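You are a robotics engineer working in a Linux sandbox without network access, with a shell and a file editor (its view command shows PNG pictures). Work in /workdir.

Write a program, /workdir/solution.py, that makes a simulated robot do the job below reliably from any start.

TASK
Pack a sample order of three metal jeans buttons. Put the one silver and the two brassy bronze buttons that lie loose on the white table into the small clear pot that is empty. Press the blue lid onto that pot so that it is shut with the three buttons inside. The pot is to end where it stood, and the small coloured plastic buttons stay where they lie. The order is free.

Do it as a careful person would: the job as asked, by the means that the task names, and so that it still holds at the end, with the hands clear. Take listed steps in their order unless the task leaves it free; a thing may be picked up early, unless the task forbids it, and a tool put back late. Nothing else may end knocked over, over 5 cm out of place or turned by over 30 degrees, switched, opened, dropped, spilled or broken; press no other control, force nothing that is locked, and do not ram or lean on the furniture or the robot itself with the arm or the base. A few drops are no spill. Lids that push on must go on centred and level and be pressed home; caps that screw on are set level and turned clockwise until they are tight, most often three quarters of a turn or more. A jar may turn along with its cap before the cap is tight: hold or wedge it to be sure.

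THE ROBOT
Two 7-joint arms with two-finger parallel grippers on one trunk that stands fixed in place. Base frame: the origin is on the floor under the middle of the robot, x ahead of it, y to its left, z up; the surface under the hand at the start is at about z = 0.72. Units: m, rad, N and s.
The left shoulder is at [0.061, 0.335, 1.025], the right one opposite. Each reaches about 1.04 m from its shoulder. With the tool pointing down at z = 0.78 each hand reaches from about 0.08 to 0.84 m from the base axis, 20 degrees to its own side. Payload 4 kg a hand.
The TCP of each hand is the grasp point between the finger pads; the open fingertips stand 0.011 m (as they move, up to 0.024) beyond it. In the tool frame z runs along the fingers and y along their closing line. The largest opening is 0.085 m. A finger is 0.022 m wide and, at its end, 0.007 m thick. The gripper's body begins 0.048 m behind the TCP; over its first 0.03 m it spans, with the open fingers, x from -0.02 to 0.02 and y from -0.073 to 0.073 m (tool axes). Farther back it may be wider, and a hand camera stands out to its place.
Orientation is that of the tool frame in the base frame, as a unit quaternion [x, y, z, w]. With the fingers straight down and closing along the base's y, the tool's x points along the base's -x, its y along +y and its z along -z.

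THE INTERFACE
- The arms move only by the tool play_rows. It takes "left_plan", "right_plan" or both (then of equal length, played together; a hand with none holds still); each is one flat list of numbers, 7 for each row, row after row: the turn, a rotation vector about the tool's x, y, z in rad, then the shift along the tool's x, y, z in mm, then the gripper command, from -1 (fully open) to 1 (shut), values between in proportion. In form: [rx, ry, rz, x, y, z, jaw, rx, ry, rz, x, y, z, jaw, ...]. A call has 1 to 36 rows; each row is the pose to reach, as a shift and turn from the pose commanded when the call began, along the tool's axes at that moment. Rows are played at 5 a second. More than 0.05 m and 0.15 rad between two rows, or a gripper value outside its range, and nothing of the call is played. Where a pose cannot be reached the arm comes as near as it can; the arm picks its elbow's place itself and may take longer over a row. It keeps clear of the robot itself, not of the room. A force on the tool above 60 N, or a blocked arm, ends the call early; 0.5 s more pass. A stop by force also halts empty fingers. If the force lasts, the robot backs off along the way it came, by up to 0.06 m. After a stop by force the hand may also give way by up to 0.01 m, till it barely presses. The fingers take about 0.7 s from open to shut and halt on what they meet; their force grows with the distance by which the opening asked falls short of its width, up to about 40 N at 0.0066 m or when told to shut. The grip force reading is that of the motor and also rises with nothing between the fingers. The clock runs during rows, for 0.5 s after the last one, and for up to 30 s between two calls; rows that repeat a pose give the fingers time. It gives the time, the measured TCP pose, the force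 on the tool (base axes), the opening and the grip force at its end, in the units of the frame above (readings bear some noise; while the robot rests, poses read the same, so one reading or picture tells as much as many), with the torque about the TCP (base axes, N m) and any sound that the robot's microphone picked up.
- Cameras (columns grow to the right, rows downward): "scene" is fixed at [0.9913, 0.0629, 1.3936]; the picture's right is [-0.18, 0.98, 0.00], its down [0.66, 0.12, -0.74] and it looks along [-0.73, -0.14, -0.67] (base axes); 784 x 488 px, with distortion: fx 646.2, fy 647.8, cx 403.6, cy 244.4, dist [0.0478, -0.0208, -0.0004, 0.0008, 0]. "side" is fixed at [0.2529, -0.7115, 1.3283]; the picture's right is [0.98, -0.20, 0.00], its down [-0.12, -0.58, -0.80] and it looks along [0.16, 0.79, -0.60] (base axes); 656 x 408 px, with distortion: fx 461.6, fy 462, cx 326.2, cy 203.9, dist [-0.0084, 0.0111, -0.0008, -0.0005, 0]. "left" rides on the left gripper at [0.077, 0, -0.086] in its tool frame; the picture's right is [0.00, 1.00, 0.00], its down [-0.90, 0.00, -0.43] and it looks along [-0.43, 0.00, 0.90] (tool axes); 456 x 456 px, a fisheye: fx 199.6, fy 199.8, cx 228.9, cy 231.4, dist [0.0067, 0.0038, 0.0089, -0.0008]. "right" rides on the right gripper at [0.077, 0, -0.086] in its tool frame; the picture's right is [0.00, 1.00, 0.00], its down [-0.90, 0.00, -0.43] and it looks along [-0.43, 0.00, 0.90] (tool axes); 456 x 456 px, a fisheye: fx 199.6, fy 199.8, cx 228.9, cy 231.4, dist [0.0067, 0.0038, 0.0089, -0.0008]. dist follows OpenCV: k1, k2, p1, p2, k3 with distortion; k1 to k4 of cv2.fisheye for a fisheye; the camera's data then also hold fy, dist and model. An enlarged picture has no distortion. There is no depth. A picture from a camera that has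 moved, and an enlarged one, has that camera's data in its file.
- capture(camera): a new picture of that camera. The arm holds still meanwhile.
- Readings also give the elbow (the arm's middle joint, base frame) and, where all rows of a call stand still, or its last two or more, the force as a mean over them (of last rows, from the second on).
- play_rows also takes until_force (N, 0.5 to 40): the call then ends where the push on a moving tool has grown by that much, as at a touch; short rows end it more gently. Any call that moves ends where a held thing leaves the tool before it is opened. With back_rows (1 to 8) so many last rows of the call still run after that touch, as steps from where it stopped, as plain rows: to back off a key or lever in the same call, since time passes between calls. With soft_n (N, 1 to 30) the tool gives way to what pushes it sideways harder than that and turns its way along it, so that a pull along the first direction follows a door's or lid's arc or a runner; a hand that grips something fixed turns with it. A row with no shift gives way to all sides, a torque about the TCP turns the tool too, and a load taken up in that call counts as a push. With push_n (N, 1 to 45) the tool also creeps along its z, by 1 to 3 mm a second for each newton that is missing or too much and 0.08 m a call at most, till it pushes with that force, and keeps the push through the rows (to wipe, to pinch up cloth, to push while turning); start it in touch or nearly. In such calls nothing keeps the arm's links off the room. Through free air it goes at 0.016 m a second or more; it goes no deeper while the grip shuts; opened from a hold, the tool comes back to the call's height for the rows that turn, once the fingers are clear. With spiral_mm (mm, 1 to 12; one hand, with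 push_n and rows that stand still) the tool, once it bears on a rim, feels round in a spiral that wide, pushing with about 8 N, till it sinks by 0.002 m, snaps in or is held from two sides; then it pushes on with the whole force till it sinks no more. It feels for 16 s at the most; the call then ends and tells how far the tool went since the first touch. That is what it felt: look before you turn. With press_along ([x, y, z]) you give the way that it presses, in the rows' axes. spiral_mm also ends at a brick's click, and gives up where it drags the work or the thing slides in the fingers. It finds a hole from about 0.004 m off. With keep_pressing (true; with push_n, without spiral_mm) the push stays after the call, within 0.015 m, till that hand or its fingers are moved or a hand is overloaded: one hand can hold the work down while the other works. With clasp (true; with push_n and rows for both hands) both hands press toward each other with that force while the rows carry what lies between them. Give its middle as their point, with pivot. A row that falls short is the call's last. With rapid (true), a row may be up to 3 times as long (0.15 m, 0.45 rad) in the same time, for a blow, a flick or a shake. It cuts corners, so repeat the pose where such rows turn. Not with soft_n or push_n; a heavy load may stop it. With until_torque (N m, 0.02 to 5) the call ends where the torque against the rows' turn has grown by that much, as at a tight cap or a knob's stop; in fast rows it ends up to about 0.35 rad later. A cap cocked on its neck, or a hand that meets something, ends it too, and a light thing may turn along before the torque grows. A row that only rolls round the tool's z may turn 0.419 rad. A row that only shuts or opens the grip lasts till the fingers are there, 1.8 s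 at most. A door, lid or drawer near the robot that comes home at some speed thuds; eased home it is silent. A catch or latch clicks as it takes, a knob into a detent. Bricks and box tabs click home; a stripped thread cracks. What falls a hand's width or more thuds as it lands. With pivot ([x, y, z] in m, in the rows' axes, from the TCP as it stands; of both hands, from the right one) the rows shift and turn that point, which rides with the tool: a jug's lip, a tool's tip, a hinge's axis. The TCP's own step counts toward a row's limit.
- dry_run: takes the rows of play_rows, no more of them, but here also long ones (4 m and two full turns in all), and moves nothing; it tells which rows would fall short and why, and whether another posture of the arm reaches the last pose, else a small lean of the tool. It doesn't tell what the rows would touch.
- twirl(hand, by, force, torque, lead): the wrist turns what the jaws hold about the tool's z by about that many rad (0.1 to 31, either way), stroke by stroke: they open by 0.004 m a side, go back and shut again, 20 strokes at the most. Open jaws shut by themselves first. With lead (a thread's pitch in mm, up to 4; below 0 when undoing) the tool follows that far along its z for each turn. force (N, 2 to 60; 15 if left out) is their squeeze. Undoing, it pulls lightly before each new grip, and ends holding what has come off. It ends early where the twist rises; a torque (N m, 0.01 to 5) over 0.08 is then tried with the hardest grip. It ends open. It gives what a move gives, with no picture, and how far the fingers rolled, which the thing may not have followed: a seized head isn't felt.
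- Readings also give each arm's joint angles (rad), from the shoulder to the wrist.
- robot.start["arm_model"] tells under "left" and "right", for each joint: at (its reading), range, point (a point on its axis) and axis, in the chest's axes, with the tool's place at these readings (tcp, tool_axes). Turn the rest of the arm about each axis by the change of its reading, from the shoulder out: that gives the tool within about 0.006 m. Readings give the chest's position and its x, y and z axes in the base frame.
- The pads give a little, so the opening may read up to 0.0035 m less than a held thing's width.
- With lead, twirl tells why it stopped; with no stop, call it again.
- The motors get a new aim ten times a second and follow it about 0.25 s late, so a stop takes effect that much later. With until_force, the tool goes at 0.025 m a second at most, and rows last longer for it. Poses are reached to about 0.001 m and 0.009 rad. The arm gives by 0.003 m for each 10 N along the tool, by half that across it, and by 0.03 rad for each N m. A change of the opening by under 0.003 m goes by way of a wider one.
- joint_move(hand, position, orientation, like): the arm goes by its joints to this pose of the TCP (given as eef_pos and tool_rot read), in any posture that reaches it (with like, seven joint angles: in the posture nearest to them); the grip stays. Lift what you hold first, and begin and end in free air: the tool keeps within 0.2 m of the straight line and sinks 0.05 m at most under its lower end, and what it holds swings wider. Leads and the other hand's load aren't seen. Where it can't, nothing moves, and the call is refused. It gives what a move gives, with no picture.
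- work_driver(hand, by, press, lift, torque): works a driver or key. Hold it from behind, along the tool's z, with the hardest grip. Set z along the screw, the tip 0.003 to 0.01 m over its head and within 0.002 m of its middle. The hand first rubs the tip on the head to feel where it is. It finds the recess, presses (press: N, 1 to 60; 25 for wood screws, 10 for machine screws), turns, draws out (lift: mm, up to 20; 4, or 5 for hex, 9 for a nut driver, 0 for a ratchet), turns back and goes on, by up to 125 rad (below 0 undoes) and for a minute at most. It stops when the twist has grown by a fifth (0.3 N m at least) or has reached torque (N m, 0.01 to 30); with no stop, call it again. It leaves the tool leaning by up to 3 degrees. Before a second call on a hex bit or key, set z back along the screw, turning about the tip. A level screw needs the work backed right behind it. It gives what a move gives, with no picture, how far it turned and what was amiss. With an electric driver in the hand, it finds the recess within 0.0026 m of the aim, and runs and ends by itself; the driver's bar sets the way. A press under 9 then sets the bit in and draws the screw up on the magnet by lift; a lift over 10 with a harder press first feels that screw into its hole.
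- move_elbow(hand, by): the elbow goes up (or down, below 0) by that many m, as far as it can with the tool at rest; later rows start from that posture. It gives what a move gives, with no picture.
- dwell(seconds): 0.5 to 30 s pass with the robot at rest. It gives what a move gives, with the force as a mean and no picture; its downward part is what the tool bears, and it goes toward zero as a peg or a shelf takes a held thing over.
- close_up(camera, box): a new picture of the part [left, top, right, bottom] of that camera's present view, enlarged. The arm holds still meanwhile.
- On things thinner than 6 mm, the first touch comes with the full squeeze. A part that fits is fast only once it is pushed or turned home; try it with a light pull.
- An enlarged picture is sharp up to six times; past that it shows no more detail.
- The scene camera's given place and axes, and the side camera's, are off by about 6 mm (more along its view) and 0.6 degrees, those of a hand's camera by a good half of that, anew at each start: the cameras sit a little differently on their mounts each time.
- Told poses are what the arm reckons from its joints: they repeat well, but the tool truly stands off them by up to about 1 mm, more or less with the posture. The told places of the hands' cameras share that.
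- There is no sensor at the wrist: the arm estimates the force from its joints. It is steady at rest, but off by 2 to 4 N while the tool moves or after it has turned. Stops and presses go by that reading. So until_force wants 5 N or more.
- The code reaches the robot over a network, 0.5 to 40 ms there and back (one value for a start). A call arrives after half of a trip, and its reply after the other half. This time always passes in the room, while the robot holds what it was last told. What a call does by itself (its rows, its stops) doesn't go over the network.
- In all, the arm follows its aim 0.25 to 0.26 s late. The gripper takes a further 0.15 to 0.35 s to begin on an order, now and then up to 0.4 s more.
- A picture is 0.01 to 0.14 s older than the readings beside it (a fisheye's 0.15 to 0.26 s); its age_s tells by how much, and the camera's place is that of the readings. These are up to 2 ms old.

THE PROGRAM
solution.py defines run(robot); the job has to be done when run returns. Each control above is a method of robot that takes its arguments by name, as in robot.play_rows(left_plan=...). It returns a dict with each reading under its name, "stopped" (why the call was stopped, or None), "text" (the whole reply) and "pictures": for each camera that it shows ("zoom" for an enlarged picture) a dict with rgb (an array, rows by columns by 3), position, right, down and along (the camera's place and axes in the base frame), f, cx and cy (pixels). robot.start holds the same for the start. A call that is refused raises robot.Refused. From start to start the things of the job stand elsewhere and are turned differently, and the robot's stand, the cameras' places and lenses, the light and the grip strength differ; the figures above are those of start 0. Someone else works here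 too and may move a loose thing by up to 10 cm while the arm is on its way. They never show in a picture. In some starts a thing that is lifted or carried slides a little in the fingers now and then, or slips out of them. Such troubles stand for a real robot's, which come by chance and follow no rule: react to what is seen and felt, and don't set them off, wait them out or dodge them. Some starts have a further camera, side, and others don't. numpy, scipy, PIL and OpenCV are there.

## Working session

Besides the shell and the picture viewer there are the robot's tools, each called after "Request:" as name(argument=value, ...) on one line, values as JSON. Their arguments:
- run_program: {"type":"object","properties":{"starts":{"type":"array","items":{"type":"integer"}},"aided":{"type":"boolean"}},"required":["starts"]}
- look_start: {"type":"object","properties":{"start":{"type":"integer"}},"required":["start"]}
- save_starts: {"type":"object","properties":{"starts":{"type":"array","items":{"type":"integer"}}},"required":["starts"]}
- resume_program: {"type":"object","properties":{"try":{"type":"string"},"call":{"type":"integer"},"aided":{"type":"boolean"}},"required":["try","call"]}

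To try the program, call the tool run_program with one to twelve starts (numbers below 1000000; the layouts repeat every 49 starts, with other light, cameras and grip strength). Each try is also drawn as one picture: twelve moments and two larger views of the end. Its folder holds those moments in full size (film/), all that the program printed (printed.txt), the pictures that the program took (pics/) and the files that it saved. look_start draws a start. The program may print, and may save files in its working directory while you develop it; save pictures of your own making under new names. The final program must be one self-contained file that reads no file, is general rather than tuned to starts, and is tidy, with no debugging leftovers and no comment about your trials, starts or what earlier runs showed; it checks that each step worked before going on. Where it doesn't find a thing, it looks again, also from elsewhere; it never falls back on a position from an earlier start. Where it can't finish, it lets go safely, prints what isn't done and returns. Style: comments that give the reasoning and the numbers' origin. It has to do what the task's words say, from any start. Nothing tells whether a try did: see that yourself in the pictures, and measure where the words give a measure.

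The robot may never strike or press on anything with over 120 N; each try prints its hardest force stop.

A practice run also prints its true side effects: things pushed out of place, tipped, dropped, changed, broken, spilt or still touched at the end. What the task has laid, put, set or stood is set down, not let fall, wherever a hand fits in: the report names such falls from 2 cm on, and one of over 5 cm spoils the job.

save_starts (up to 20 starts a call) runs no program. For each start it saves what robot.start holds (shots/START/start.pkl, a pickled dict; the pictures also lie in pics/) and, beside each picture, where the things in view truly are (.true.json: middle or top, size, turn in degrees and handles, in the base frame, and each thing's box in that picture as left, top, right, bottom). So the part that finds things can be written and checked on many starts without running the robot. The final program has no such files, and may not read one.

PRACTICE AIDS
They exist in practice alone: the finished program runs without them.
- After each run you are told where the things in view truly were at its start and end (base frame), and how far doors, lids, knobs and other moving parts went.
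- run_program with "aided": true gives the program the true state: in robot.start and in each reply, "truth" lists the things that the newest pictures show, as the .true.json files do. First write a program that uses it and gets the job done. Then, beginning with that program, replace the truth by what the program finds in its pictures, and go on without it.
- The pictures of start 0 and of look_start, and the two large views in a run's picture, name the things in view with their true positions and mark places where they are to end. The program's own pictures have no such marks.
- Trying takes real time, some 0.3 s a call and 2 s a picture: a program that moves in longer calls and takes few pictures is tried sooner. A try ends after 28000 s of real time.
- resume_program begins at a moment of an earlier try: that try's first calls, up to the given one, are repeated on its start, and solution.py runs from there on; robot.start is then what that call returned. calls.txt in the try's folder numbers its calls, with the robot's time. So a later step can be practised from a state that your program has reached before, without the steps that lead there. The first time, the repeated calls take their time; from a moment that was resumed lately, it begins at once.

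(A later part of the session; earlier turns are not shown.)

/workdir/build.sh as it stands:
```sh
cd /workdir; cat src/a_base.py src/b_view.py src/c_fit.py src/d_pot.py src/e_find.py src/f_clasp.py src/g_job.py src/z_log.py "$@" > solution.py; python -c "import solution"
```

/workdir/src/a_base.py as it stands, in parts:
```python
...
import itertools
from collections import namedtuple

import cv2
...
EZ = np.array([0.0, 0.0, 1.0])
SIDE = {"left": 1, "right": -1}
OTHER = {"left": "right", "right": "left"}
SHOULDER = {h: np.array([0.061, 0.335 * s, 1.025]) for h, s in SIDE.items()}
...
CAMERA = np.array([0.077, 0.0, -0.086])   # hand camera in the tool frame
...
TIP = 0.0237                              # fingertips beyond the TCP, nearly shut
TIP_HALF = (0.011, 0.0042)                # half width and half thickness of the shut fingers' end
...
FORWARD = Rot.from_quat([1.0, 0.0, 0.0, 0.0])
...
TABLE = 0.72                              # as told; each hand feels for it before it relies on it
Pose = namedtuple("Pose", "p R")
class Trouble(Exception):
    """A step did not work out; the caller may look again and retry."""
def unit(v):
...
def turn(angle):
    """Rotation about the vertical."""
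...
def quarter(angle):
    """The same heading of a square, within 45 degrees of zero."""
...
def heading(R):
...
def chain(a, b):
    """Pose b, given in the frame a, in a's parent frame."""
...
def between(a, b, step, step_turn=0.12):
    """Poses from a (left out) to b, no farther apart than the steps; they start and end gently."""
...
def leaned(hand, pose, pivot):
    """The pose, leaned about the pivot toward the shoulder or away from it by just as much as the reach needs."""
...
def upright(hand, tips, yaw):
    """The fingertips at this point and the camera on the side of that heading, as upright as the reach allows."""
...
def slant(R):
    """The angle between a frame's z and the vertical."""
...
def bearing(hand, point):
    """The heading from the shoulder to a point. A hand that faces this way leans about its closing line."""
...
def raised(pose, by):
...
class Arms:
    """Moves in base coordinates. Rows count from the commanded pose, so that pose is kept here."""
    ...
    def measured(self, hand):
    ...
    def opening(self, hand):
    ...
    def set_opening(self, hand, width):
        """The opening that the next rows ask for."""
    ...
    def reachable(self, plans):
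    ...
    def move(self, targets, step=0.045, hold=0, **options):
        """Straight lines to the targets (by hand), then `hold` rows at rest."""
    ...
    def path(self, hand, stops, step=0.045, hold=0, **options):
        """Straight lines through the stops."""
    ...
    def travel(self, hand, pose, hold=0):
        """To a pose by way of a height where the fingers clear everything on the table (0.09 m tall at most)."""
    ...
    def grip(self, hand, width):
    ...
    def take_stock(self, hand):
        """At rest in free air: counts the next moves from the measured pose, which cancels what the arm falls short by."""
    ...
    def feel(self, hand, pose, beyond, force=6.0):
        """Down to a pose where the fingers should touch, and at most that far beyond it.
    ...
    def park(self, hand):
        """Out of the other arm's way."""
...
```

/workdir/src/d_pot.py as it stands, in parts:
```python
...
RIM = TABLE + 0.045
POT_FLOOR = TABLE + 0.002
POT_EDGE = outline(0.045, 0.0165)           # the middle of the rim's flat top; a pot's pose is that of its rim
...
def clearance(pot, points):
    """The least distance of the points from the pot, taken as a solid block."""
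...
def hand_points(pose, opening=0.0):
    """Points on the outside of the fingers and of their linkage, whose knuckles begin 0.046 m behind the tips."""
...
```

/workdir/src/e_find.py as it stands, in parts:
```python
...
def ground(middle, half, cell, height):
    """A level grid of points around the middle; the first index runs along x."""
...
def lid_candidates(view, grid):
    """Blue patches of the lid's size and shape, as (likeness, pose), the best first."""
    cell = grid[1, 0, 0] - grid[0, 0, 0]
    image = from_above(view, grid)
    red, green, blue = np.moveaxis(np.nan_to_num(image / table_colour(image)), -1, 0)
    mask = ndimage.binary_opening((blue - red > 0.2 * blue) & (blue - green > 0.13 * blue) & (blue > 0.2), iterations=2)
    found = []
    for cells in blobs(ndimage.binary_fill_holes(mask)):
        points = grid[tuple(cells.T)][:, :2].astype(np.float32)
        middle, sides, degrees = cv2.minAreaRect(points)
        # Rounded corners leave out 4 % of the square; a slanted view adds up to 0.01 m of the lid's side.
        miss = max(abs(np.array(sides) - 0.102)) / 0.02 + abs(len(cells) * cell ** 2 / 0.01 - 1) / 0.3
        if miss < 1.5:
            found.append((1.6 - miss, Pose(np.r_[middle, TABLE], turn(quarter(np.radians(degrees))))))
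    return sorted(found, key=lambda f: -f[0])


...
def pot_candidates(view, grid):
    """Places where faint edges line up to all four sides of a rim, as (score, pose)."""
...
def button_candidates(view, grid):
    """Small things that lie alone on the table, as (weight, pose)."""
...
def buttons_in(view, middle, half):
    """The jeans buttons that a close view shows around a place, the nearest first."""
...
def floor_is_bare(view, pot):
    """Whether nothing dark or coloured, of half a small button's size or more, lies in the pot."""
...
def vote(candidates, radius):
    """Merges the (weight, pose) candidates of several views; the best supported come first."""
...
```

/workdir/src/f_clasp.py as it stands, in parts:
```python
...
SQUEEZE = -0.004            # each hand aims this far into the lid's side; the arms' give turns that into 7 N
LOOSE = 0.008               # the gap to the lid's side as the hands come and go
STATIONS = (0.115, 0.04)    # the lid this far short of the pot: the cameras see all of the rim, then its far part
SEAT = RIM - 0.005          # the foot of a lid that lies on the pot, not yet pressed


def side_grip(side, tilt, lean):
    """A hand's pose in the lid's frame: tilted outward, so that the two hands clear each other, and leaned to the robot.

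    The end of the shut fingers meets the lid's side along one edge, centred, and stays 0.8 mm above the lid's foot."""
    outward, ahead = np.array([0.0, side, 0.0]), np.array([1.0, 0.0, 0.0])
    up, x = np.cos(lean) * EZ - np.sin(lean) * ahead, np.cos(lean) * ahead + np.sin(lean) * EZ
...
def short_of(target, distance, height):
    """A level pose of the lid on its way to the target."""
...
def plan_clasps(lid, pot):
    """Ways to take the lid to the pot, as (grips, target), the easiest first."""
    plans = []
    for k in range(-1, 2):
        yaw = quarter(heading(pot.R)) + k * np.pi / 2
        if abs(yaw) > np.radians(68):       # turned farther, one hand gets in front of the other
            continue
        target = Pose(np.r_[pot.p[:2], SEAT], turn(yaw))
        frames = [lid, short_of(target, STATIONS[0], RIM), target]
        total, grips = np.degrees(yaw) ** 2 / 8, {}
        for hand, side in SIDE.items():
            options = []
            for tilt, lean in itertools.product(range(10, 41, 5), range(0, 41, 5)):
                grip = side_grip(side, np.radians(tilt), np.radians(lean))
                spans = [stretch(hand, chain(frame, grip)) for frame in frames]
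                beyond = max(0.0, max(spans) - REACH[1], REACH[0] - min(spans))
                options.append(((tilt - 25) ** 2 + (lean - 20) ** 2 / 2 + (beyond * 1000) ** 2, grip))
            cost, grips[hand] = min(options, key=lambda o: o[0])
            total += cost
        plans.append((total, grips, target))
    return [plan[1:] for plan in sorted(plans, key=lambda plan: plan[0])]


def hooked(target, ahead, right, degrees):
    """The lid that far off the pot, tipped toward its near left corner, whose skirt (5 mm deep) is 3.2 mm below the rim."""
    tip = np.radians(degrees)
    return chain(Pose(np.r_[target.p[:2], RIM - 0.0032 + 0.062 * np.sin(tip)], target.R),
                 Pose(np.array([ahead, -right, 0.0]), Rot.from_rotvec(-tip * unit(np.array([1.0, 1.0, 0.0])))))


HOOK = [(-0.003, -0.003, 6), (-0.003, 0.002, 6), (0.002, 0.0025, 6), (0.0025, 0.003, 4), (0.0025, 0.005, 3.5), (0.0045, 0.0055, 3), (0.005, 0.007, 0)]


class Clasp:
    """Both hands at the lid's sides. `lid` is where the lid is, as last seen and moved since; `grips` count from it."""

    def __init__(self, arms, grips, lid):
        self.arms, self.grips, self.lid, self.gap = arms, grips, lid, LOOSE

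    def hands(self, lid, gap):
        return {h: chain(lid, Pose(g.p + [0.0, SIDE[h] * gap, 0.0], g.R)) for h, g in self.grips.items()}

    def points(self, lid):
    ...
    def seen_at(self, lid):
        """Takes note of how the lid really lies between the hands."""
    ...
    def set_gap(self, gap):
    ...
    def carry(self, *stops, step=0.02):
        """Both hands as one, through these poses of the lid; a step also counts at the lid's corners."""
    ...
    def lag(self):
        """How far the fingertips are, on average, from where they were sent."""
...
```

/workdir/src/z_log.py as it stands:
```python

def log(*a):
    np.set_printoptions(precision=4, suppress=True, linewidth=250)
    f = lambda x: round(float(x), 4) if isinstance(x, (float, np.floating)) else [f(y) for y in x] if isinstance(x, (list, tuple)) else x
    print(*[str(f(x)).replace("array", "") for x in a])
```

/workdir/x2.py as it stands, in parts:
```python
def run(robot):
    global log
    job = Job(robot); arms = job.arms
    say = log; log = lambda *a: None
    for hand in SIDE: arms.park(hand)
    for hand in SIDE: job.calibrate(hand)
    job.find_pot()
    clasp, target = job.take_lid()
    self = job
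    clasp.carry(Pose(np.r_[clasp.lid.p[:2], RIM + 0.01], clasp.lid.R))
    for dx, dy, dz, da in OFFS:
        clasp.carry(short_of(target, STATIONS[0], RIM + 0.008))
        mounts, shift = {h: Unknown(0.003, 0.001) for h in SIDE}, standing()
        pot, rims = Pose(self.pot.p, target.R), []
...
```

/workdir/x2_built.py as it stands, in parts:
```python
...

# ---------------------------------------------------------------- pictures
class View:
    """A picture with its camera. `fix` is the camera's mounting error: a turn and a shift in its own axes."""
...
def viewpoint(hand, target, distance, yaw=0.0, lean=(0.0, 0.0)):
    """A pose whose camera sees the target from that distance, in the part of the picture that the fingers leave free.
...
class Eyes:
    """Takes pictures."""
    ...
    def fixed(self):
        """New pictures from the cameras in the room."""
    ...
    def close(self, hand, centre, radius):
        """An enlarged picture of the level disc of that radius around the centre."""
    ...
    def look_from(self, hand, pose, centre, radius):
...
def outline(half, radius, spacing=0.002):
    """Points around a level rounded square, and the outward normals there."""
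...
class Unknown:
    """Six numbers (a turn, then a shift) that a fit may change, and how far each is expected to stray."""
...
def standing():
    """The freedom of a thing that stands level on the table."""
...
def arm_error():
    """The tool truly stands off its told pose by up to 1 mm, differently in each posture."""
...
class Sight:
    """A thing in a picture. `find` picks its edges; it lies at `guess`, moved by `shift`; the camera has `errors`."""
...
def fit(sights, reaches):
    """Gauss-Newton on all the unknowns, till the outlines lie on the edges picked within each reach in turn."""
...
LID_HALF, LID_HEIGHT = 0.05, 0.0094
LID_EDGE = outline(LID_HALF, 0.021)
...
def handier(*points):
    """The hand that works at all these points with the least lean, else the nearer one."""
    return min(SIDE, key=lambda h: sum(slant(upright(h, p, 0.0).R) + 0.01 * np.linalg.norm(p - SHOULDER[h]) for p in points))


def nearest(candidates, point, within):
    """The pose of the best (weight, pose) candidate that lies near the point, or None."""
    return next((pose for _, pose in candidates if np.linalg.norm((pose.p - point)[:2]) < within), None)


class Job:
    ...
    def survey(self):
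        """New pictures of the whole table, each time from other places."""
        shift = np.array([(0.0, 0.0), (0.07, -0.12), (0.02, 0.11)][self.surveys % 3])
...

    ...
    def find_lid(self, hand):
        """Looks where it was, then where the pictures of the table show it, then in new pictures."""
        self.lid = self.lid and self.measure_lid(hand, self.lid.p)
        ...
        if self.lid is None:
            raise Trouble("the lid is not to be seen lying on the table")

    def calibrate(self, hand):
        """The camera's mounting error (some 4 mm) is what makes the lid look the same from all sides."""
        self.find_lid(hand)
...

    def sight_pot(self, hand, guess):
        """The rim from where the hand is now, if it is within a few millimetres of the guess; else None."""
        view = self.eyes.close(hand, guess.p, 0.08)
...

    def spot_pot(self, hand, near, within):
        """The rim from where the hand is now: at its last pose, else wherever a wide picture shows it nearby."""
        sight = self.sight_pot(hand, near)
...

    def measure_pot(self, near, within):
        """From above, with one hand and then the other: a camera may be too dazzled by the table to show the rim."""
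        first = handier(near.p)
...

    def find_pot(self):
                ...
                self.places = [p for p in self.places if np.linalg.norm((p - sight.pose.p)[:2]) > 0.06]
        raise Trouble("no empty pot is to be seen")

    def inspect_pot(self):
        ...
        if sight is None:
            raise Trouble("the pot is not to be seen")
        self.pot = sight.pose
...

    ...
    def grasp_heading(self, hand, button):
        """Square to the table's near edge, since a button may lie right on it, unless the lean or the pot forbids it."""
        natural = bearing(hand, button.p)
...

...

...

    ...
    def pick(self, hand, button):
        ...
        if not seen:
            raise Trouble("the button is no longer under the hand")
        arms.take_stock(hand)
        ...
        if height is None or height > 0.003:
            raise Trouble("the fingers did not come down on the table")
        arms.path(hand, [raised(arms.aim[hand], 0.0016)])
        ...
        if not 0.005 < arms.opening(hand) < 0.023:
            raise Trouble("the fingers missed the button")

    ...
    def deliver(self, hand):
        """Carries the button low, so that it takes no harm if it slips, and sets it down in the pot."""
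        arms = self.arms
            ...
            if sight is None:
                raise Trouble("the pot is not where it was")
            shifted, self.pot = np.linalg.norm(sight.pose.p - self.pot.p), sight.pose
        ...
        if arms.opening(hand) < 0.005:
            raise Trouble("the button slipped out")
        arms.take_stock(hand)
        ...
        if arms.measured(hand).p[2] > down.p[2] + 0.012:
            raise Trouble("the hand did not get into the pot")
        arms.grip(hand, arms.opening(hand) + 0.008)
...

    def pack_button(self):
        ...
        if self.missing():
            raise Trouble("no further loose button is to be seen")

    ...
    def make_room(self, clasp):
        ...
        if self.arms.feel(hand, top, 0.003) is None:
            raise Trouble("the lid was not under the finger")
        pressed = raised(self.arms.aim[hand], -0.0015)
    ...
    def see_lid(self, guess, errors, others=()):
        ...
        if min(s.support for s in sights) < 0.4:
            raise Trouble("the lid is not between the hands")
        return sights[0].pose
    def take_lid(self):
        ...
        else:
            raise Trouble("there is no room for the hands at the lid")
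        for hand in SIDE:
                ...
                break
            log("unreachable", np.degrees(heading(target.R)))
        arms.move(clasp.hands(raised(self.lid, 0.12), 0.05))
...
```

```bash
cd /workdir
python - <<'EOF'
s=open('src/f_clasp.py').read()
i=s.index('HOOK = [('); j=s.index('class Clasp')
s=s[:i]+s[j:]
s=s.replace('''SEAT = RIM - 0.005          # the foot of a lid that lies on the pot, not yet pressed
''','''SEAT = RIM - 0.005          # the foot of a lid that lies on the pot, not yet pressed
ALOFT = RIM + 0.004         # the foot of a carried lid: clear of the rim, and under 0.05 m above the table
# The lid has about 0.5 mm of play on the rim, less than cameras and arms are good for. So its skirt is hooked over one
# corner and nudges the light pot into line as it is levelled: (ahead, to the right, degrees tipped). It nudges one way
# at a time, since in a diagonal move friction at the side that touches first would keep the other side from closing.
HOOK = [(-0.003, -0.003, 6), (-0.003, 0.002, 6), (0.002, 0.0025, 6), (0.0025, 0.003, 4),
        (0.0025, 0.005, 3.5), (0.0045, 0.0055, 3), (0.005, 0.007, 0)]
''')
s=s.replace("frames = [lid, short_of(target, STATIONS[0], RIM), target]","frames = [lid, short_of(target, STATIONS[0], ALOFT), target]")
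s=s.replace('''    """The lid that far off the pot, tipped toward its near left corner, whose skirt (5 mm deep) is 3.2 mm below the rim."""''',
'''    """The lid that far off the pot, tipped toward its near left corner (0.062 m out), which hangs 3.2 mm below the rim."""''')
s=s.replace('''class Clasp:''','''def is_seated(lid):
    """Whether the skirt is at least 1 mm below the rim all round; one side on the rim leaves it at 0."""
    return lid.p[2] + LID_HALF * slant(lid.R) < RIM - 0.001


class Clasp:''')
open('src/f_clasp.py','w').write(s)

s=open('src/d_pot.py').read()
s=s.replace("POT_FLOOR = TABLE + 0.002","POT_FLOOR = TABLE + 0.003")
open('src/d_pot.py','w').write(s)

s=open('src/e_find.py').read()
s=s.replace("found.append((1.6 - miss, Pose(np.r_[middle, TABLE], turn(quarter(np.radians(degrees))))))",
"found.append((1.6 - miss, Pose(np.r_[middle, grid[0, 0, 2] - LID_HEIGHT / 2], turn(quarter(np.radians(degrees))))))")
s=s.replace('"""Blue patches of the lid\'s size and shape, as (likeness, pose), the best first."""','"""Blue patches of the lid\'s size and shape, as (likeness, pose), the best first. The grid is at half its height."""')
open('src/e_find.py','w').write(s)
EOF
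cat > src/g_job.py <<'EOF'


# ---------------------------------------------------------------- the job
ORDER = ["silver", "bronze", "bronze"]
WORKSPACE = ((0.55, -0.12), (0.4, 0.55))    # middle and half sizes of the table that the arms can reach
SURVEY = {"left": [(0.64, 0.05), (0.36, 0.08)], "right": [(0.64, -0.25), (0.36, -0.17), (0.36, -0.42)]}
# Headings and leans from which a hand's camera looks at the lid to find how it sits on its mount.
CALIBRATION = [(80, (0.0, 0.0)), (0, (0.35, 0.0)), (0, (0.0, 0.25)), (-80, (-0.3, 0.0)), (-140, (0.0, 0.0)), (-20, (0.0, -0.4))]
MOVED = 0.13                                # somebody may move a thing by 0.1 m; a rough sighting adds 0.03
OPEN = 0.036                                # fingers around a button: 8 mm to spare on each side
# A button lies on its face. Its edge is too thin to grip, as the pads ride up the dome; so it is taken by the shank.
SHANK = 0.0048                              # fingertips above the table: just over the dome, 3 mm down the shank
SETBACKS = 12                               # how often a step may fail before the job is given up


def handier(*points):
    """The hand that works at all these points with the least lean, else the nearer one."""
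    return min(SIDE, key=lambda h: sum(slant(upright(h, p, 0.0).R) + 0.01 * np.linalg.norm(p - SHOULDER[h]) for p in points))


def apart(a, b):
    return np.linalg.norm((a - b)[:2])


def nearest(candidates, point, within):
    """The pose of the best (weight, pose) candidate that lies near the point, or None."""
    return next((pose for _, pose in sorted(candidates, key=lambda c: -c[0]) if apart(pose.p, point) < within), None)


class Job:
    def __init__(self, robot):
        self.arms = Arms(robot)
        self.eyes = Eyes(self.arms)
        self.views = [View(p) for p in robot.start["pictures"].values()]    # the latest pictures of the whole table
        self.surveys = 0
        self.calibrated = set()
        self.lid = self.pot = None          # as last seen
        self.stood = None                   # where the pot is to end
        self.places = []                    # where loose buttons seem to lie, the likeliest first
        self.packed = []                    # the buttons last seen in the pot
        self.delivered = []                 # the kinds that a hand has set down in the pot
        self.picked = None                  # the pose in which the last button was gripped
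        self.clasp = None                   # while the hands are at the lid
        self.filled = self.covered = self.shut = False

    def missing(self):
        return list((Counter(ORDER) - Counter(b.kind for b in self.packed)).elements())

    def use(self, hand):
        self.arms.park(OTHER[hand])
        return hand

    # ------------------------------------------------------------ finding things
    def survey(self):
        """New pictures of the whole table, each time from other places."""
        shift = np.array([(0.0, 0.0), (0.07, -0.12), (0.02, 0.11)][self.surveys % 3])
        self.surveys += 1
        views = []
        for hand in SIDE:
            self.use(hand)
            for spot in SURVEY[hand]:
                eye = np.r_[spot + shift, TABLE + 0.286]
                self.arms.travel(hand, leaned(hand, Pose(eye - FORWARD.apply(CAMERA), FORWARD), eye), hold=2)
                views.append(self.eyes.wide(hand))
            self.arms.park(hand)
        self.views = views + self.eyes.fixed()
        grid = ground(*WORKSPACE, 0.0015, TABLE + 0.003)
        votes = vote([c for view in self.views for c in button_candidates(view, grid)], 0.012)
        self.places = [pose.p for weight, pose in votes if weight >= 0.6]
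        log("survey", [(round(w, 1), p.p[:2].round(3)) for w, p in votes if w >= 0.6])

    def search(self, finder, height):
        grid = ground(*WORKSPACE, 0.002, height)
        return [pose for _, pose in vote([c for view in self.views for c in finder(view, grid)], 0.03)]

    def measure_lid(self, hand, near):
        """The lid near that place: flat on the table or, after a mishap, on the pot or against it. Else None."""
        self.arms.travel(self.use(hand), viewpoint(hand, near, 0.22), hold=2)
        wide, heights = self.eyes.wide(hand), (TABLE, SEAT) if self.pot else (TABLE,)
        guess = nearest([c for z in heights for c in lid_candidates(wide, ground(near[:2], 0.22, 0.002, z + LID_HEIGHT / 2))],
                        near, MOVED)
        if guess is None:
            return None
        view = self.eyes.look_from(hand, viewpoint(hand, guess.p, 0.22), guess.p, 0.085)
        sight = Sight(view, lid_edges, guess, standing(), [Unknown(0, 0.0005 if hand in self.calibrated else 0.004)])
        fit([sight], [0.01, 0.004, 0.002])
        if sight.support > 0.8 and guess.p[2] < TABLE + 0.001:
            return sight.pose
        if self.pot is None:
            return None
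        # Its tilt shows only in views from several sides.
        shift, poses = Unknown(0.3, 0.02), [viewpoint(hand, guess.p, 0.22, 0.0, lean) for lean in ((0.3, 0), (-0.3, 0), (0, -0.3))]
        sights = [Sight(self.eyes.look_from(hand, pose, guess.p, 0.1), lid_edges, guess, shift, [arm_error()]) for pose in poses]
        fit(sights, [0.025, 0.02, 0.01, 0.004, 0.002])
        log("loose lid", sights[0].pose.p, np.degrees(sights[0].pose.R.as_rotvec()), [s.support for s in sights])
        return sights[0].pose if min(s.support for s in sights) > 0.7 else None

    def find_lid(self, hand):
        """Looks where it was, then where the pictures of the table show it, then in new pictures."""
        self.lid = self.lid and self.measure_lid(hand, self.lid.p)
        for renew in (False, True):
            if self.lid is None and renew:
                self.survey()
            for guess in [] if self.lid else self.search(lid_candidates, TABLE + LID_HEIGHT / 2)[:2]:
                self.lid = self.lid or self.measure_lid(hand, guess.p)
        if self.lid is None:
            raise Trouble("the lid is not to be seen")

    def calibrate(self, hand):
        """The camera's mounting error (some 4 mm) is what makes the lid look the same from all sides."""
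        self.find_lid(hand)
        shift, mount, sights = standing(), Unknown(0.006, 0.0035), []
        for degrees, lean in CALIBRATION:
            pose = viewpoint(hand, self.lid.p, 0.22, np.radians(degrees) * SIDE[hand], lean)
            view = self.eyes.look_from(hand, pose, self.lid.p, 0.085)
            sights.append(Sight(view, lid_edges, self.lid, shift, [mount, arm_error()]))
        fit(sights, [0.012, 0.005, 0.002, 0.002])
        log("calibrate", hand, min(s.support for s in sights), sights[0].pose.p)
        if min(s.support for s in sights) < 0.7:
            raise Trouble("the views of the lid do not agree")
        self.eyes.fix[hand] = self.eyes.fix[hand] + mount.x
        self.lid = sights[0].pose
        self.calibrated.add(hand)

    def sight_pot(self, hand, guess):
        """The rim from where the hand is now, if it is within a few millimetres of the guess; else None."""
        view = self.eyes.close(hand, guess.p, 0.08)
        sight = Sight(view, rim_edges, guess, standing(), [Unknown(0, 0.0005)])
        fit([sight], [0.006, 0.003, 0.0015])
        log("pot", hand, sight.pose.p[:2], round(np.degrees(heading(sight.pose.R)), 1), sight.support)
        return sight if sight.support > 0.7 else None

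    def spot_pot(self, hand, near):
        """The rim from where the hand is now: at its last pose, else wherever a wide picture shows it nearby."""
        sight = self.sight_pot(hand, near)
        if sight is None:
            guess = nearest(pot_candidates(self.eyes.wide(hand), ground(near.p[:2], MOVED + 0.07, 0.0015, RIM)), near.p, MOVED)
            sight = guess and self.sight_pot(hand, guess)
        return sight

    def measure_pot(self, near, first):
        """From above, with one hand and then the other: a camera may be too dazzled by the table to show the rim."""
        for hand in (first, OTHER[first]):
            self.arms.travel(self.use(hand), viewpoint(hand, near.p, 0.19, bearing(hand, near.p) / 2), hold=2)
            sight = self.spot_pot(hand, near)
            if sight and apart(sight.pose.p, near.p) > 0.02:
                self.arms.travel(hand, viewpoint(hand, sight.pose.p, 0.19, bearing(hand, near.p) / 2), hold=2)
                sight = self.sight_pot(hand, sight.pose)
            if sight:
                return sight
        return None

    def note_pot(self, pose):
        """The lid nudges the pot by under 0.01 m; a bigger step is somebody else's doing, and is left as it is."""
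        if self.pot is None or apart(pose.p, self.pot.p) > 0.02:
            self.stood = pose.p
        self.pot = pose

    def find_pot(self):
        self.survey()
        for guess in self.search(pot_candidates, RIM)[:4]:
            sight = self.measure_pot(guess, handier(guess.p))
            if sight and floor_is_bare(sight.view, sight.pose):
                return self.note_pot(sight.pose)
            if sight:                       # what lies in another pot is not loose
                self.places = [p for p in self.places if apart(p, sight.pose.p) > 0.06]
        raise Trouble("no empty pot is to be seen")

    def inspect_pot(self, hand):
        """Where the pot is now, and what lies in it."""
        sight = self.measure_pot(self.pot, hand)
        if sight is None:
            raise Trouble("the pot is not to be seen")
        self.note_pot(sight.pose)
        self.packed = [b for b in buttons_in(sight.view, self.pot.p, 0.045) if clearance(self.pot, b.p[None]) < -0.005]
        self.filled = not self.missing()
        log("packed", [(b.kind, b.across) for b in self.packed])

    # ------------------------------------------------------------ the buttons
    def holds_button(self, hand):
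        """The shank reads 0.006 and a cap 0.02 at most, where the fingers have been told to shut."""
        return self.arms.jaw[hand] > 0.9 and 0.004 < self.arms.opening(hand) < 0.023

    def grasp_heading(self, hand, button):
        """Square to the table's near edge, since a button may lie right on it, unless the lean or the pot forbids it."""
        natural = bearing(hand, button.p)
        if button.across is not None:
            return natural + quarter((button.across + np.pi / 2 - natural) / 2) * 2

        def cost(yaw):
            pose = upright(hand, button.p, yaw)
            uneven = abs(pose.R.apply([0.0, 1.0, 0.0])[2])      # one finger would meet the table before the other
            return abs(yaw) + 50 * uneven + 500 * max(0.0, 0.008 - clearance(self.pot, hand_points(pose, OPEN)))

        return min([natural, *np.radians(np.arange(-90, 91, 15))], key=cost)

    def find_button(self, hand, place):
        """A missing button at that place or, if it has been moved or has rolled, near it; else None."""
        for _ in range(2):
            self.arms.set_opening(hand, OPEN)
            view = self.eyes.look_from(hand, upright(hand, place + 0.09 * EZ, bearing(hand, place) / 2), place, 0.05)
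            seen = [b for b in buttons_in(view, place, 0.025) if clearance(self.pot, b.p[None]) > 0]
            log("button", hand, place[:2], [(b.p[:2], b.kind, b.across) for b in seen])
            if seen:
                return next((b for b in seen if b.kind in self.missing()), None)
            found = button_candidates(self.eyes.wide(hand), ground(place[:2], MOVED + 0.03, 0.0015, TABLE + 0.003))
            known = [*self.places, place]
            guess = nearest([(weight, pose) for weight, pose in found if weight == 1 and clearance(self.pot, pose.p[None]) > 0
                             and min(apart(pose.p, p) for p in known) > 0.015], place, MOVED)
            if guess is None:
                return None
            place = guess.p
        return None

    def pick(self, hand, button):
        arms, yaw = self.arms, self.grasp_heading(hand, button)
        hover = raised(upright(hand, button.p, yaw), 0.03)
        arms.path(hand, [raised(hover, 0.06), hover], hold=2)
        seen = buttons_in(self.eyes.close(hand, button.p, 0.035), button.p, 0.012)
        if not seen:
            raise Trouble("the button is no longer under the hand")
        arms.take_stock(hand)
        pose = upright(hand, seen[0].p, yaw)
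        # A leaning finger meets the table with its corner; at this opening it is 1.2 mm shorter than when shut.
        corner = TIP_HALF[0] * np.sin(slant(pose.R))
        table = arms.feel(hand, raised(pose, corner - 0.0012), 0.004)
        if table is None or table > 0.003:
            raise Trouble("the fingers did not come down on the table")
        # One that lies on its side is taken by the cap, whose widest part is then 7 mm up.
        self.hang = max(SHANK if button.across is None else 0.002, corner + 0.001)
        self.picked = raised(pose, table + self.hang)
        arms.path(hand, [self.picked])
        arms.grip(hand, 0.002)
        arms.path(hand, [raised(self.picked, 0.015)], step=0.008)
        log("lifted", table, arms.opening(hand))
        if not self.holds_button(hand):
            raise Trouble("the fingers missed the button")

    def free_spot(self, yaw):
        """A place on the pot's floor, on its middle line: there the opening fingers stay clear of the walls."""
        spots = [np.r_[self.pot.p[:2], POT_FLOOR] + turn(yaw).apply([d, 0.0, 0.0]) for d in np.linspace(0.022, -0.022, 15)]
        return max(spots, key=lambda s: min([apart(s, b.p) for b in self.packed], default=0.0))

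    def deliver(self, hand):
        """Carries the button low, so that it takes no harm if it slips, and sets it down in the pot."""
        arms = self.arms
        for _ in range(3):
            natural = bearing(hand, self.pot.p)
            yaw = natural + quarter(heading(self.pot.R) - natural)
            # Here the camera is right over the pot and the button is beside it, just above the rim.
            station = upright(hand, short_of(Pose(self.pot.p, turn(yaw)), CAMERA[0], ALOFT + self.hang).p, yaw)
            # Within 0.19 m the hand keeps above the rim, in case somebody has moved the pot this way.
            start = arms.aim[hand]
            corner = [start, *(p for p in between(start, station, 0.01) if apart(p.p, self.pot.p) > 0.19)][-1]
            stops = [Pose(np.r_[corner.p[:2], z], corner.R) for z in (start.p[2], station.p[2])]
            arms.path(hand, [*stops, station], step=0.03, hold=2)
            sight = self.spot_pot(hand, self.pot)
            if sight is None:
                raise Trouble("the pot is not where it was")
            shifted = apart(sight.pose.p, self.pot.p)
            self.note_pot(sight.pose)
            if shifted < 0.01:
                break
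        if not self.holds_button(hand):
            raise Trouble("the button slipped out")
        arms.take_stock(hand)
        down = raised(upright(hand, self.free_spot(yaw), yaw), self.hang + 0.0005)
        # A leaning hand stops higher if its outer knuckle (0.035 m out, 0.046 m up) would meet the rim.
        down = raised(down, max(0.0, 0.035 * np.sin(slant(down.R)) - 0.005))
        over = Pose(down.p + down.R.apply(EZ) * (station.p[2] - down.p[2]) / down.R.apply(EZ)[2], down.R)
        arms.path(hand, [over], step=0.02)
        arms.path(hand, [down], step=0.006, until_force=7)
        log("down", arms.measured(hand).p - down.p, arms.opening(hand))
        if arms.measured(hand).p[2] > down.p[2] + 0.012:
            raise Trouble("the hand did not get into the pot")
        arms.grip(hand, arms.opening(hand) + 0.008)
        arms.path(hand, [over, raised(over, 0.02)], step=0.02)

    def pack_button(self):
        fresh = not self.places
        if fresh:
            self.survey()
            self.inspect_pot(handier(self.pot.p))
        while self.places and self.missing():
            place = self.places.pop(0)
            if clearance(self.pot, place[None]) < 0:
                continue
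            hand = self.use(handier(place, np.r_[self.pot.p[:2], POT_FLOOR]))
            button = self.find_button(hand, place)
            if button:
                try:
                    self.pick(hand, button)
                    self.deliver(hand)
                except Trouble:
                    # The search goes on under the fingers if the button is lost, else where it will be put back.
                    lost = chain(self.arms.measured(hand), Pose(TIP * EZ, Rot.identity())).p
                    self.places.insert(0, button.p if self.holds_button(hand) else np.r_[lost[:2], TABLE])
                    raise
                self.delivered.append(button.kind)
                return self.inspect_pot(hand)
        # Buttons that were set down in the pot may hide each other there; the bare table then shows that all are in.
        self.filled = self.filled or (fresh and not Counter(ORDER) - Counter(self.delivered))
        if not self.filled:
            raise Trouble("no further loose button is to be seen")

    def put_button_back(self, hand):
        start = self.arms.aim[hand]
        height = max(start.p[2], self.picked.p[2] + ALOFT - TABLE) if apart(start.p, self.picked.p) > 0.01 else start.p[2]
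        self.arms.path(hand, [Pose(np.r_[p.p[:2], height], p.R) for p in (start, self.picked)], step=0.03)
        self.arms.path(hand, [self.picked], step=0.006, until_force=7)
        self.arms.grip(hand, self.arms.opening(hand) + 0.008)

    # ------------------------------------------------------------ the lid
    def make_room(self, clasp):
        """Slides the lid under one fingertip till the hands fit at its sides: toward the robot, unless the pot is in the way."""
        def fits(shift):
            way = [place(Pose(self.lid.p + k * shift, self.lid.R), LID_EDGE[0]) for k in np.linspace(0, 1, 9)]
            room = [clearance(self.pot, points) for points in way]
            return (min(room) >= min(room[0], 0.004) - 0.001
                    and clearance(self.pot, clasp.points(Pose(self.lid.p + shift, self.lid.R))) > 0.02)

        shifts = [turn(np.radians(a)).apply([-d, 0.0, 0.0]) for a in (0, -20, 45, -45, -90, -135) for d in np.arange(0.03, 0.17, 0.01)]
        shift = next(filter(fits, shifts), None)
        if shift is None:
            raise Trouble("there is no room for the hands at the lid")
        hand = self.use(handier(self.lid.p, self.lid.p + shift))
        top = upright(hand, self.lid.p + LID_HEIGHT * EZ, 0.0)
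        self.arms.set_opening(hand, 0.0)
        self.arms.travel(hand, raised(top, 0.02))
        if self.arms.feel(hand, top, 0.003) is None:
            raise Trouble("the lid was not under the finger")
        pressed = raised(self.arms.aim[hand], -0.002)       # some 4 N
        end = Pose(pressed.p + shift, pressed.R)
        self.arms.path(hand, [pressed, end, raised(end, 0.03)], step=0.012)
        self.lid = Pose(self.lid.p + shift, self.lid.R)
        log("slid", shift)

    def see_lid(self, guess, errors=None, others=()):
        """The lid between the hands, from both their cameras; other sights that share the cameras' errors are fitted along."""
        errors, shift = errors or {h: [Unknown(0.002, 0.001)] for h in SIDE}, Unknown(0.1, 0.01)
        sights = [Sight(self.eyes.close(h, guess.p, 0.075), lid_edges, guess, shift, errors[h]) for h in SIDE]
        fit([*others, *sights], [0.01, 0.004, 0.002, 0.0015])
        log("lid", (shift.x[3:] * 1000).round(1), np.degrees(shift.x[:3]).round(1), np.round([s.support for s in [*others, *sights]], 2))
        # The fingers hide three tenths of the outline.
        if min(s.support for s in sights) < 0.4:
            raise Trouble("the lid is not between the hands")
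        return sights[0].pose

    def plan_lid(self):
        """Finds the lid and makes room at its sides. Returns the grips and where the lid is to go."""
        for _ in range(3):
            self.find_lid(handier((self.lid or self.pot).p))
            yaw = heading(self.lid.R)
            self.lid = Pose(self.lid.p, self.lid.R * turn(quarter(yaw) - yaw))
            plans = plan_clasps(self.lid, self.pot)
            clasp = Clasp(self.arms, plans[0][0], self.lid)
            log("room", clearance(self.pot, clasp.points(self.lid)))
            if self.lid.p[2] > SEAT - 0.005 or clearance(self.pot, clasp.points(self.lid)) > 0.006:
                break
            self.make_room(clasp)
        else:
            raise Trouble("there is no room for the hands at the lid")
        for hand in SIDE:
            self.arms.set_opening(hand, 0.0)
            self.arms.park(hand)
        for grips, target in plans:
            stops = (raised(self.lid, 0.05), self.lid, short_of(target, STATIONS[0], ALOFT), hooked(target, *HOOK[2]), target)
            way = [Clasp(self.arms, grips, lid).hands(lid, LOOSE) for lid in stops]
            if self.arms.reachable({h: [hands[h] for hands in way] for h in SIDE}):
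                return grips, target
            log("unreachable", np.degrees(heading(target.R)))
        return plans[0]

    def take_lid(self, grips):
        clasp = Clasp(self.arms, grips, raised(self.lid, 0.05))
        self.arms.move(clasp.hands(raised(self.lid, 0.12), 0.05))
        self.arms.move(clasp.hands(clasp.lid, LOOSE), step=0.03, hold=2)
        seen = self.see_lid(self.lid)
        self.lid = seen if seen.p[2] > TABLE + 0.003 else Pose(np.r_[seen.p[:2], TABLE], turn(heading(seen.R)))
        self.clasp = clasp
        clasp.carry(raised(self.lid, 0.01), self.lid, step=0.01)
        clasp.set_gap(SQUEEZE)
        clasp.carry(raised(self.lid, 0.015), step=0.008)
        clasp.seen_at(self.see_lid(clasp.lid))

    def hook_lid(self, target):
        """Brings the lid over the pot by sight and hooks it on. Returns whether it went down over the rim."""
        clasp = self.clasp
        clasp.carry(short_of(Pose(clasp.lid.p, turn(heading(clasp.lid.R))), 0.0, max(ALOFT, clasp.lid.p[2])))
        mounts, shift, rims = {h: Unknown(0.003, 0.001) for h in SIDE}, standing(), []
        pot = target = Pose(self.pot.p, target.R)
        for distance, least in zip(STATIONS, (0.6, 0.2)):
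            clasp.carry(short_of(target, distance, ALOFT))
            errors = {h: [mounts[h], Unknown(0.0005, 0.0003)] for h in SIDE}
            rims += [Sight(self.eyes.close(h, pot.p, 0.075), rim_edges, pot, shift, errors[h]) for h in SIDE]
            fit(rims, [0.005, 0.003])
            clasp.seen_at(self.see_lid(clasp.lid, errors, rims))
            if max(s.support for s in rims[-2:]) < least:
                raise Trouble("the pot is not where it was")
            target = rims[0].pose
            clasp.carry(short_of(target, distance, ALOFT))
        way = [hooked(target, *stop) for stop in HOOK]
        clasp.carry(short_of(Pose(way[0].p, target.R), 0.0, ALOFT), step=0.012)
        clasp.carry(*way, step=0.0012)
        self.pot = short_of(way[-1], 0.0, RIM)
        seen = self.see_lid(clasp.lid)
        log("hooked", is_seated(seen), seen.p, clasp.lag())
        if not is_seated(seen):
            clasp.carry(raised(clasp.lid, 0.012), step=0.003)
            clasp.seen_at(self.see_lid(clasp.lid))
        return is_seated(seen)

    def release_lid(self):
        """Opens the clasp sideways and lifts the hands off."""
        self.clasp = None
        left, right = (self.arms.aim[h].p for h in SIDE)
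        outward = unit((left - right) * [1, 1, 0]) * (LOOSE - SQUEEZE)
        for shift, step in ((outward, 0.002), (outward + 0.06 * EZ, 0.02)):
            self.arms.move({h: Pose(p.p + shift * [SIDE[h], SIDE[h], 1], p.R) for h, p in self.arms.aim.items()}, step=step)

    def put_lid_back(self):
        """Where it was taken from, or in front of the pot if that was not on the table."""
        clasp, spot = self.clasp, self.lid
        if spot.p[2] > TABLE + 0.003 or clearance(self.pot, clasp.points(spot)) < 0.005:
            spot = short_of(Pose(self.pot.p, turn(quarter(heading(self.pot.R)))), 0.13, TABLE)
        clasp.seen_at(self.see_lid(clasp.lid))
        clasp.carry(*[short_of(Pose(p.p, turn(heading(p.R))), 0.0, ALOFT + 0.001) for p in (clasp.lid, spot)])
        clasp.carry(raised(spot, 0.001), step=0.008)
        self.lid = spot

    def cover_pot(self):
        grips, target = self.plan_lid()
        self.take_lid(grips)
        if not any(self.hook_lid(target) for _ in range(3)):
            raise Trouble("the lid does not go over the rim")
        # Hooked on, the lid takes the pot back to where it stood.
        self.pot = Pose(np.r_[self.stood[:2], RIM], self.pot.R)
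        self.clasp.carry(short_of(self.pot, 0.0, self.clasp.lid.p[2]), short_of(self.pot, 0.0, SEAT + 0.0005), step=0.0015)
        self.lid, self.covered = short_of(self.pot, 0.0, SEAT), True
        self.release_lid()

    def press_lid(self):
        """Presses in the middle with shut fingers till it snaps; then it must lie level and no higher than its seat."""
        arms, hand = self.arms, handier(self.pot.p)
        self.find_lid(hand)
        if self.lid.p[2] < SEAT - 0.005 or not is_seated(self.lid):
            self.covered = False
            raise Trouble("the lid does not lie level on the pot")
        top = upright(hand, np.r_[self.lid.p[:2], SEAT + LID_HEIGHT], bearing(hand, self.lid.p))
        arms.set_opening(hand, 0.0)
        arms.travel(hand, raised(top, 0.02), hold=1)
        arms.take_stock(hand)
        before = arms.feel(hand, top, 0.004)
        if before is None:
            raise Trouble("the lid was not under the finger")
        for force in (25, 38):              # it snaps at under 20 N; the arm gives 0.012 m at 38 N
            arms.path(hand, [raised(top, -0.022)], step=0.001, until_force=force)
            log("press", before, arms.measured(hand).p - top.p, arms.force(hand), arms.sounds)
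            arms.path(hand, [raised(top, 0.006)], step=0.004, hold=1)
            if any("snap" in sound for sound in arms.sounds):
                break
        after = arms.feel(hand, top, 0.005)
        log("after", after)
        arms.path(hand, [raised(top, 0.03)], step=0.01)
        self.shut = after is not None and after < 0.0015 and any("snap" in sound for sound in arms.sounds)
        if not self.shut:
            raise Trouble("the lid has not snapped home")

    # ------------------------------------------------------------ all together
    def next_step(self):
        for hand in SIDE:
            if hand not in self.calibrated:
                return self.calibrate(hand)
        if self.pot is None:
            return self.find_pot()
        if not self.filled:
            return self.pack_button()
        return self.press_lid() if self.covered else self.cover_pot()

    def recover(self):
        """After a setback: sets down what is held, clears the hands away and sees how the pot is now."""
        steps = [self.put_lid_back, self.release_lid] if self.clasp else []
        steps += [partial(self.put_button_back, h) for h in SIDE if self.holds_button(h)]
        steps += [partial(self.arms.rise, SIDE), *(partial(self.arms.park, h) for h in SIDE)]
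        if self.pot and not self.covered:
            steps.append(partial(self.inspect_pot, handier(self.pot.p)))
        for step in steps:
            try:
                step()
            except (Trouble, self.arms.robot.Refused) as trouble:
                print("While recovering:", trouble)


def run(robot):
    job, setbacks = Job(robot), 0
    while not job.shut and setbacks < SETBACKS:
        try:
            job.next_step()
        except (Trouble, robot.Refused) as trouble:
            print("Setback:", trouble)
            setbacks += 1
            job.recover()
    for hand in SIDE:
        with suppress(Trouble, robot.Refused):
            job.arms.park(hand)
    if job.shut:
        print("Done: the three buttons are in the pot and the lid has snapped shut.")
    else:
        print("Not done: the pot is not shut" + ("." if job.filled else f", and it lacks these buttons: {', '.join(job.missing())}."))
EOF
python - <<'EOF'
s=open('/workdir/src/a_base.py').read()
s=s.replace("from collections import namedtuple\n","from collections import Counter, namedtuple\nfrom contextlib import suppress\nfrom functools import partial\n")
open('/workdir/src/a_base.py','w').write(s)
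s=open('/workdir/src/g_job.py').read()
s=s.replace("""        self.picked = None                  # the pose in which the last button was gripped
""","""        self.picked = None                  # the pose in which the last button was gripped
        self.hang = SHANK                   # how far it hangs below the fingertips
""")
open('/workdir/src/g_job.py','w').write(s)
s=open('/workdir/src/z_log.py').read()
s='''

def log(*a):
    np.set_printoptions(precision=4, suppress=True, linewidth=250)
    f = lambda x: round(float(x), 4) if isinstance(x, (float, np.floating)) else [f(y) for y in x] if isinstance(x, (list, tuple)) else x
    with open("log.txt", "a") as out:
        print(*[str(f(x)).replace("array", "") for x in a], file=out)
'''
open('/workdir/src/z_log.py','w').write(s)
EOF
sh build.sh
```

```text
(no output)
```

Request:
run_program(starts=[0,5,17])

```text
start 0: the program ran to its end; ended at 424 s after 309 calls; force stops 0; side effects: none; picture: runs/026_start0/film.png
truly, at the start (base frame, m): 20 mm jeans button middle [0.38, 0.067, 0.724], turned 15.0 degrees; stock pot middle [0.576, -0.052, 0.742], turned -18.0 degrees; 17 mm bronze jeans button middle [0.456, 0.113, 0.724], turned 33.0 degrees; 17 mm bronze jeans button middle [0.413, -0.319, 0.724], turned 109.0 degrees; folded cloth middle [0.637, -0.488, 0.722], its own corners [[0.762, -0.606, 0.721], [0.762, -0.363, 0.721], [0.696, -0.362, 0.722], [0.686, -0.614, 0.721]], 61% lying open; 13 mm shank button middle [0.75, -0.16, 0.723], turned 140.0 degrees; pot lid middle [0.57, 0.2, 0.725], turned 90.0 degrees; 14 mm shank button middle [0.84, -0.305, 0.723], turned 172.0 degrees; marker cap middle [0.715, 0.11, 0.73], turned 80.0 degrees; big button tub middle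 [0.836, -0.531, 0.764], turned 88.0 degrees
truly, at the end (base frame, m): 20 mm jeans button middle [0.586, -0.03, 0.727], turned 100.0 degrees; stock pot middle [0.577, -0.052, 0.742], turned -18.0 degrees; 17 mm bronze jeans button middle [0.556, -0.044, 0.727], turned 16.0 degrees; 17 mm bronze jeans button middle [0.571, -0.074, 0.727], turned -167.0 degrees; big tub lid middle [0.355, -0.7, 0.725], turned 90.0 degrees; folded cloth middle [0.637, -0.488, 0.722], its own corners [[0.762, -0.606, 0.721], [0.762, -0.363, 0.721], [0.696, -0.362, 0.722], [0.686, -0.614, 0.721]], 61% lying open
Setback: stopped in row 8 (left hand): the held thing left the tool; the commanded pose is now the measured one
Setback: stopped in row 11 (right hand): the held thing left the tool; the commanded pose is now the measured one
Setback: the lid was not under the finger
Setback: the lid was not under the finger
Setback: the lid was not under the finger
Setback: the lid was not under the finger
Done: the three buttons are in the pot and the lid has snapped shut.

start 5: the program ran to its end; ended at 303 s after 213 calls; force stops 0; side effects: none; picture: runs/026_start5/film.png
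truly, at the start (base frame, m): 20 mm jeans button middle [0.446, -0.117, 0.724], turned -73.0 degrees; stock pot middle [0.647, -0.119, 0.742], turned -78.0 degrees; 17 mm bronze jeans button middle [0.337, -0.195, 0.724], turned 155.0 degrees; 17 mm bronze jeans button middle [0.385, 0.043, 0.724], turned 128.0 degrees; pot lid middle [0.52, 0.15, 0.725], turned 90.0 degrees; packing slip middle [0.67, 0.145, 0.72], its own corners [[0.707, 0.093, 0.72], [0.707, 0.197, 0.72], [0.633, 0.197, 0.72], [0.633, 0.093, 0.72]], 100% lying open; marker cap middle [0.665, 0.06, 0.73], turned 80.0 degrees; 13 mm shank button middle [0.7, -0.21, 0.723], turned 140.0 degrees; marker pen middle [0.714, 0.053, 0.729], turned 80.0 degrees; folded cloth middle [0.587, -0.538, 0.722], its own corners [[0.712, -0.656, 0.721], [0.712, -0.413, 0.721], [0.646, -0.412, 0.722], [0.636, -0.664, 0.721]], 61% lying open; 14 mm shank button middle [0.79, -0.355, 0.723], turned 172.0 degrees; ink pad middle [0.8, 0.145, 0.728], turned 90.0 degrees; 20 mm bronze jeans button middle [0.787, -0.014, 0.727], turned -98.0 degrees; sorting pot middle [0.805, -0.025, 0.742], turned 84.0 degrees; 20 mm bronze jeans button middle [0.787, -0.036, 0.727], turned -150.0 degrees; 20 mm bronze jeans button middle [0.805, -0.025, 0.727], turned 104.0 degrees
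truly, at the end (base frame, m): 20 mm jeans button middle [0.648, -0.117, 0.727], turned -47.0 degrees; stock pot middle [0.649, -0.117, 0.742], turned -79.0 degrees; 17 mm bronze jeans button middle [0.67, -0.112, 0.727], turned 167.0 degrees; 17 mm bronze jeans button middle [0.626, -0.121, 0.727], turned 130.0 degrees; folded cloth middle [0.587, -0.538, 0.722], its own corners [[0.712, -0.656, 0.721], [0.712, -0.413, 0.721], [0.646, -0.412, 0.722], [0.636, -0.664, 0.721]], 61% lying open; big tub lid middle [0.305, -0.75, 0.725], turned 90.0 degrees
Setback: stopped in row 14 (right hand): the held thing left the tool; the commanded pose is now the measured one
Done: the three buttons are in the pot and the lid has snapped shut.

start 17: the program ran to its end; ended at 343 s after 242 calls; force stops 0; side effects: none; picture: runs/026_start17/film.png
truly, at the start (base frame, m): 20 mm jeans button middle [0.275, -0.245, 0.724], turned -43.0 degrees; stock pot middle [0.522, 0.02, 0.742], turned 52.0 degrees; 17 mm bronze jeans button middle [0.366, -0.024, 0.724], turned 54.0 degrees; 17 mm bronze jeans button middle [0.361, 0.019, 0.724], turned 5.0 degrees; pot lid middle [0.52, 0.15, 0.725], turned 90.0 degrees; packing slip middle [0.67, 0.145, 0.72], its own corners [[0.707, 0.093, 0.72], [0.707, 0.197, 0.72], [0.633, 0.197, 0.72], [0.633, 0.093, 0.72]], 100% lying open; marker cap middle [0.665, 0.06, 0.73], turned 80.0 degrees; 13 mm shank button middle [0.7, -0.21, 0.723], turned 140.0 degrees; marker pen middle [0.714, 0.053, 0.729], turned 80.0 degrees; ink pad middle [0.8, 0.145, 0.728], turned 90.0 degrees; 20 mm bronze jeans button middle [0.787, -0.036, 0.727], turned -150.0 degrees
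truly, at the end (base frame, m): 20 mm jeans button middle [0.505, 0.034, 0.727], turned -99.0 degrees; stock pot middle [0.522, 0.02, 0.742], turned 52.0 degrees; folded cloth middle [0.587, -0.538, 0.722], its own corners [[0.712, -0.656, 0.721], [0.712, -0.413, 0.721], [0.646, -0.412, 0.722], [0.636, -0.664, 0.721]], 61% lying open; big tub lid middle [0.305, -0.75, 0.725], turned 90.0 degrees
Setback: the lid was not under the finger
Done: the three buttons are in the pot and the lid has snapped shut.
```

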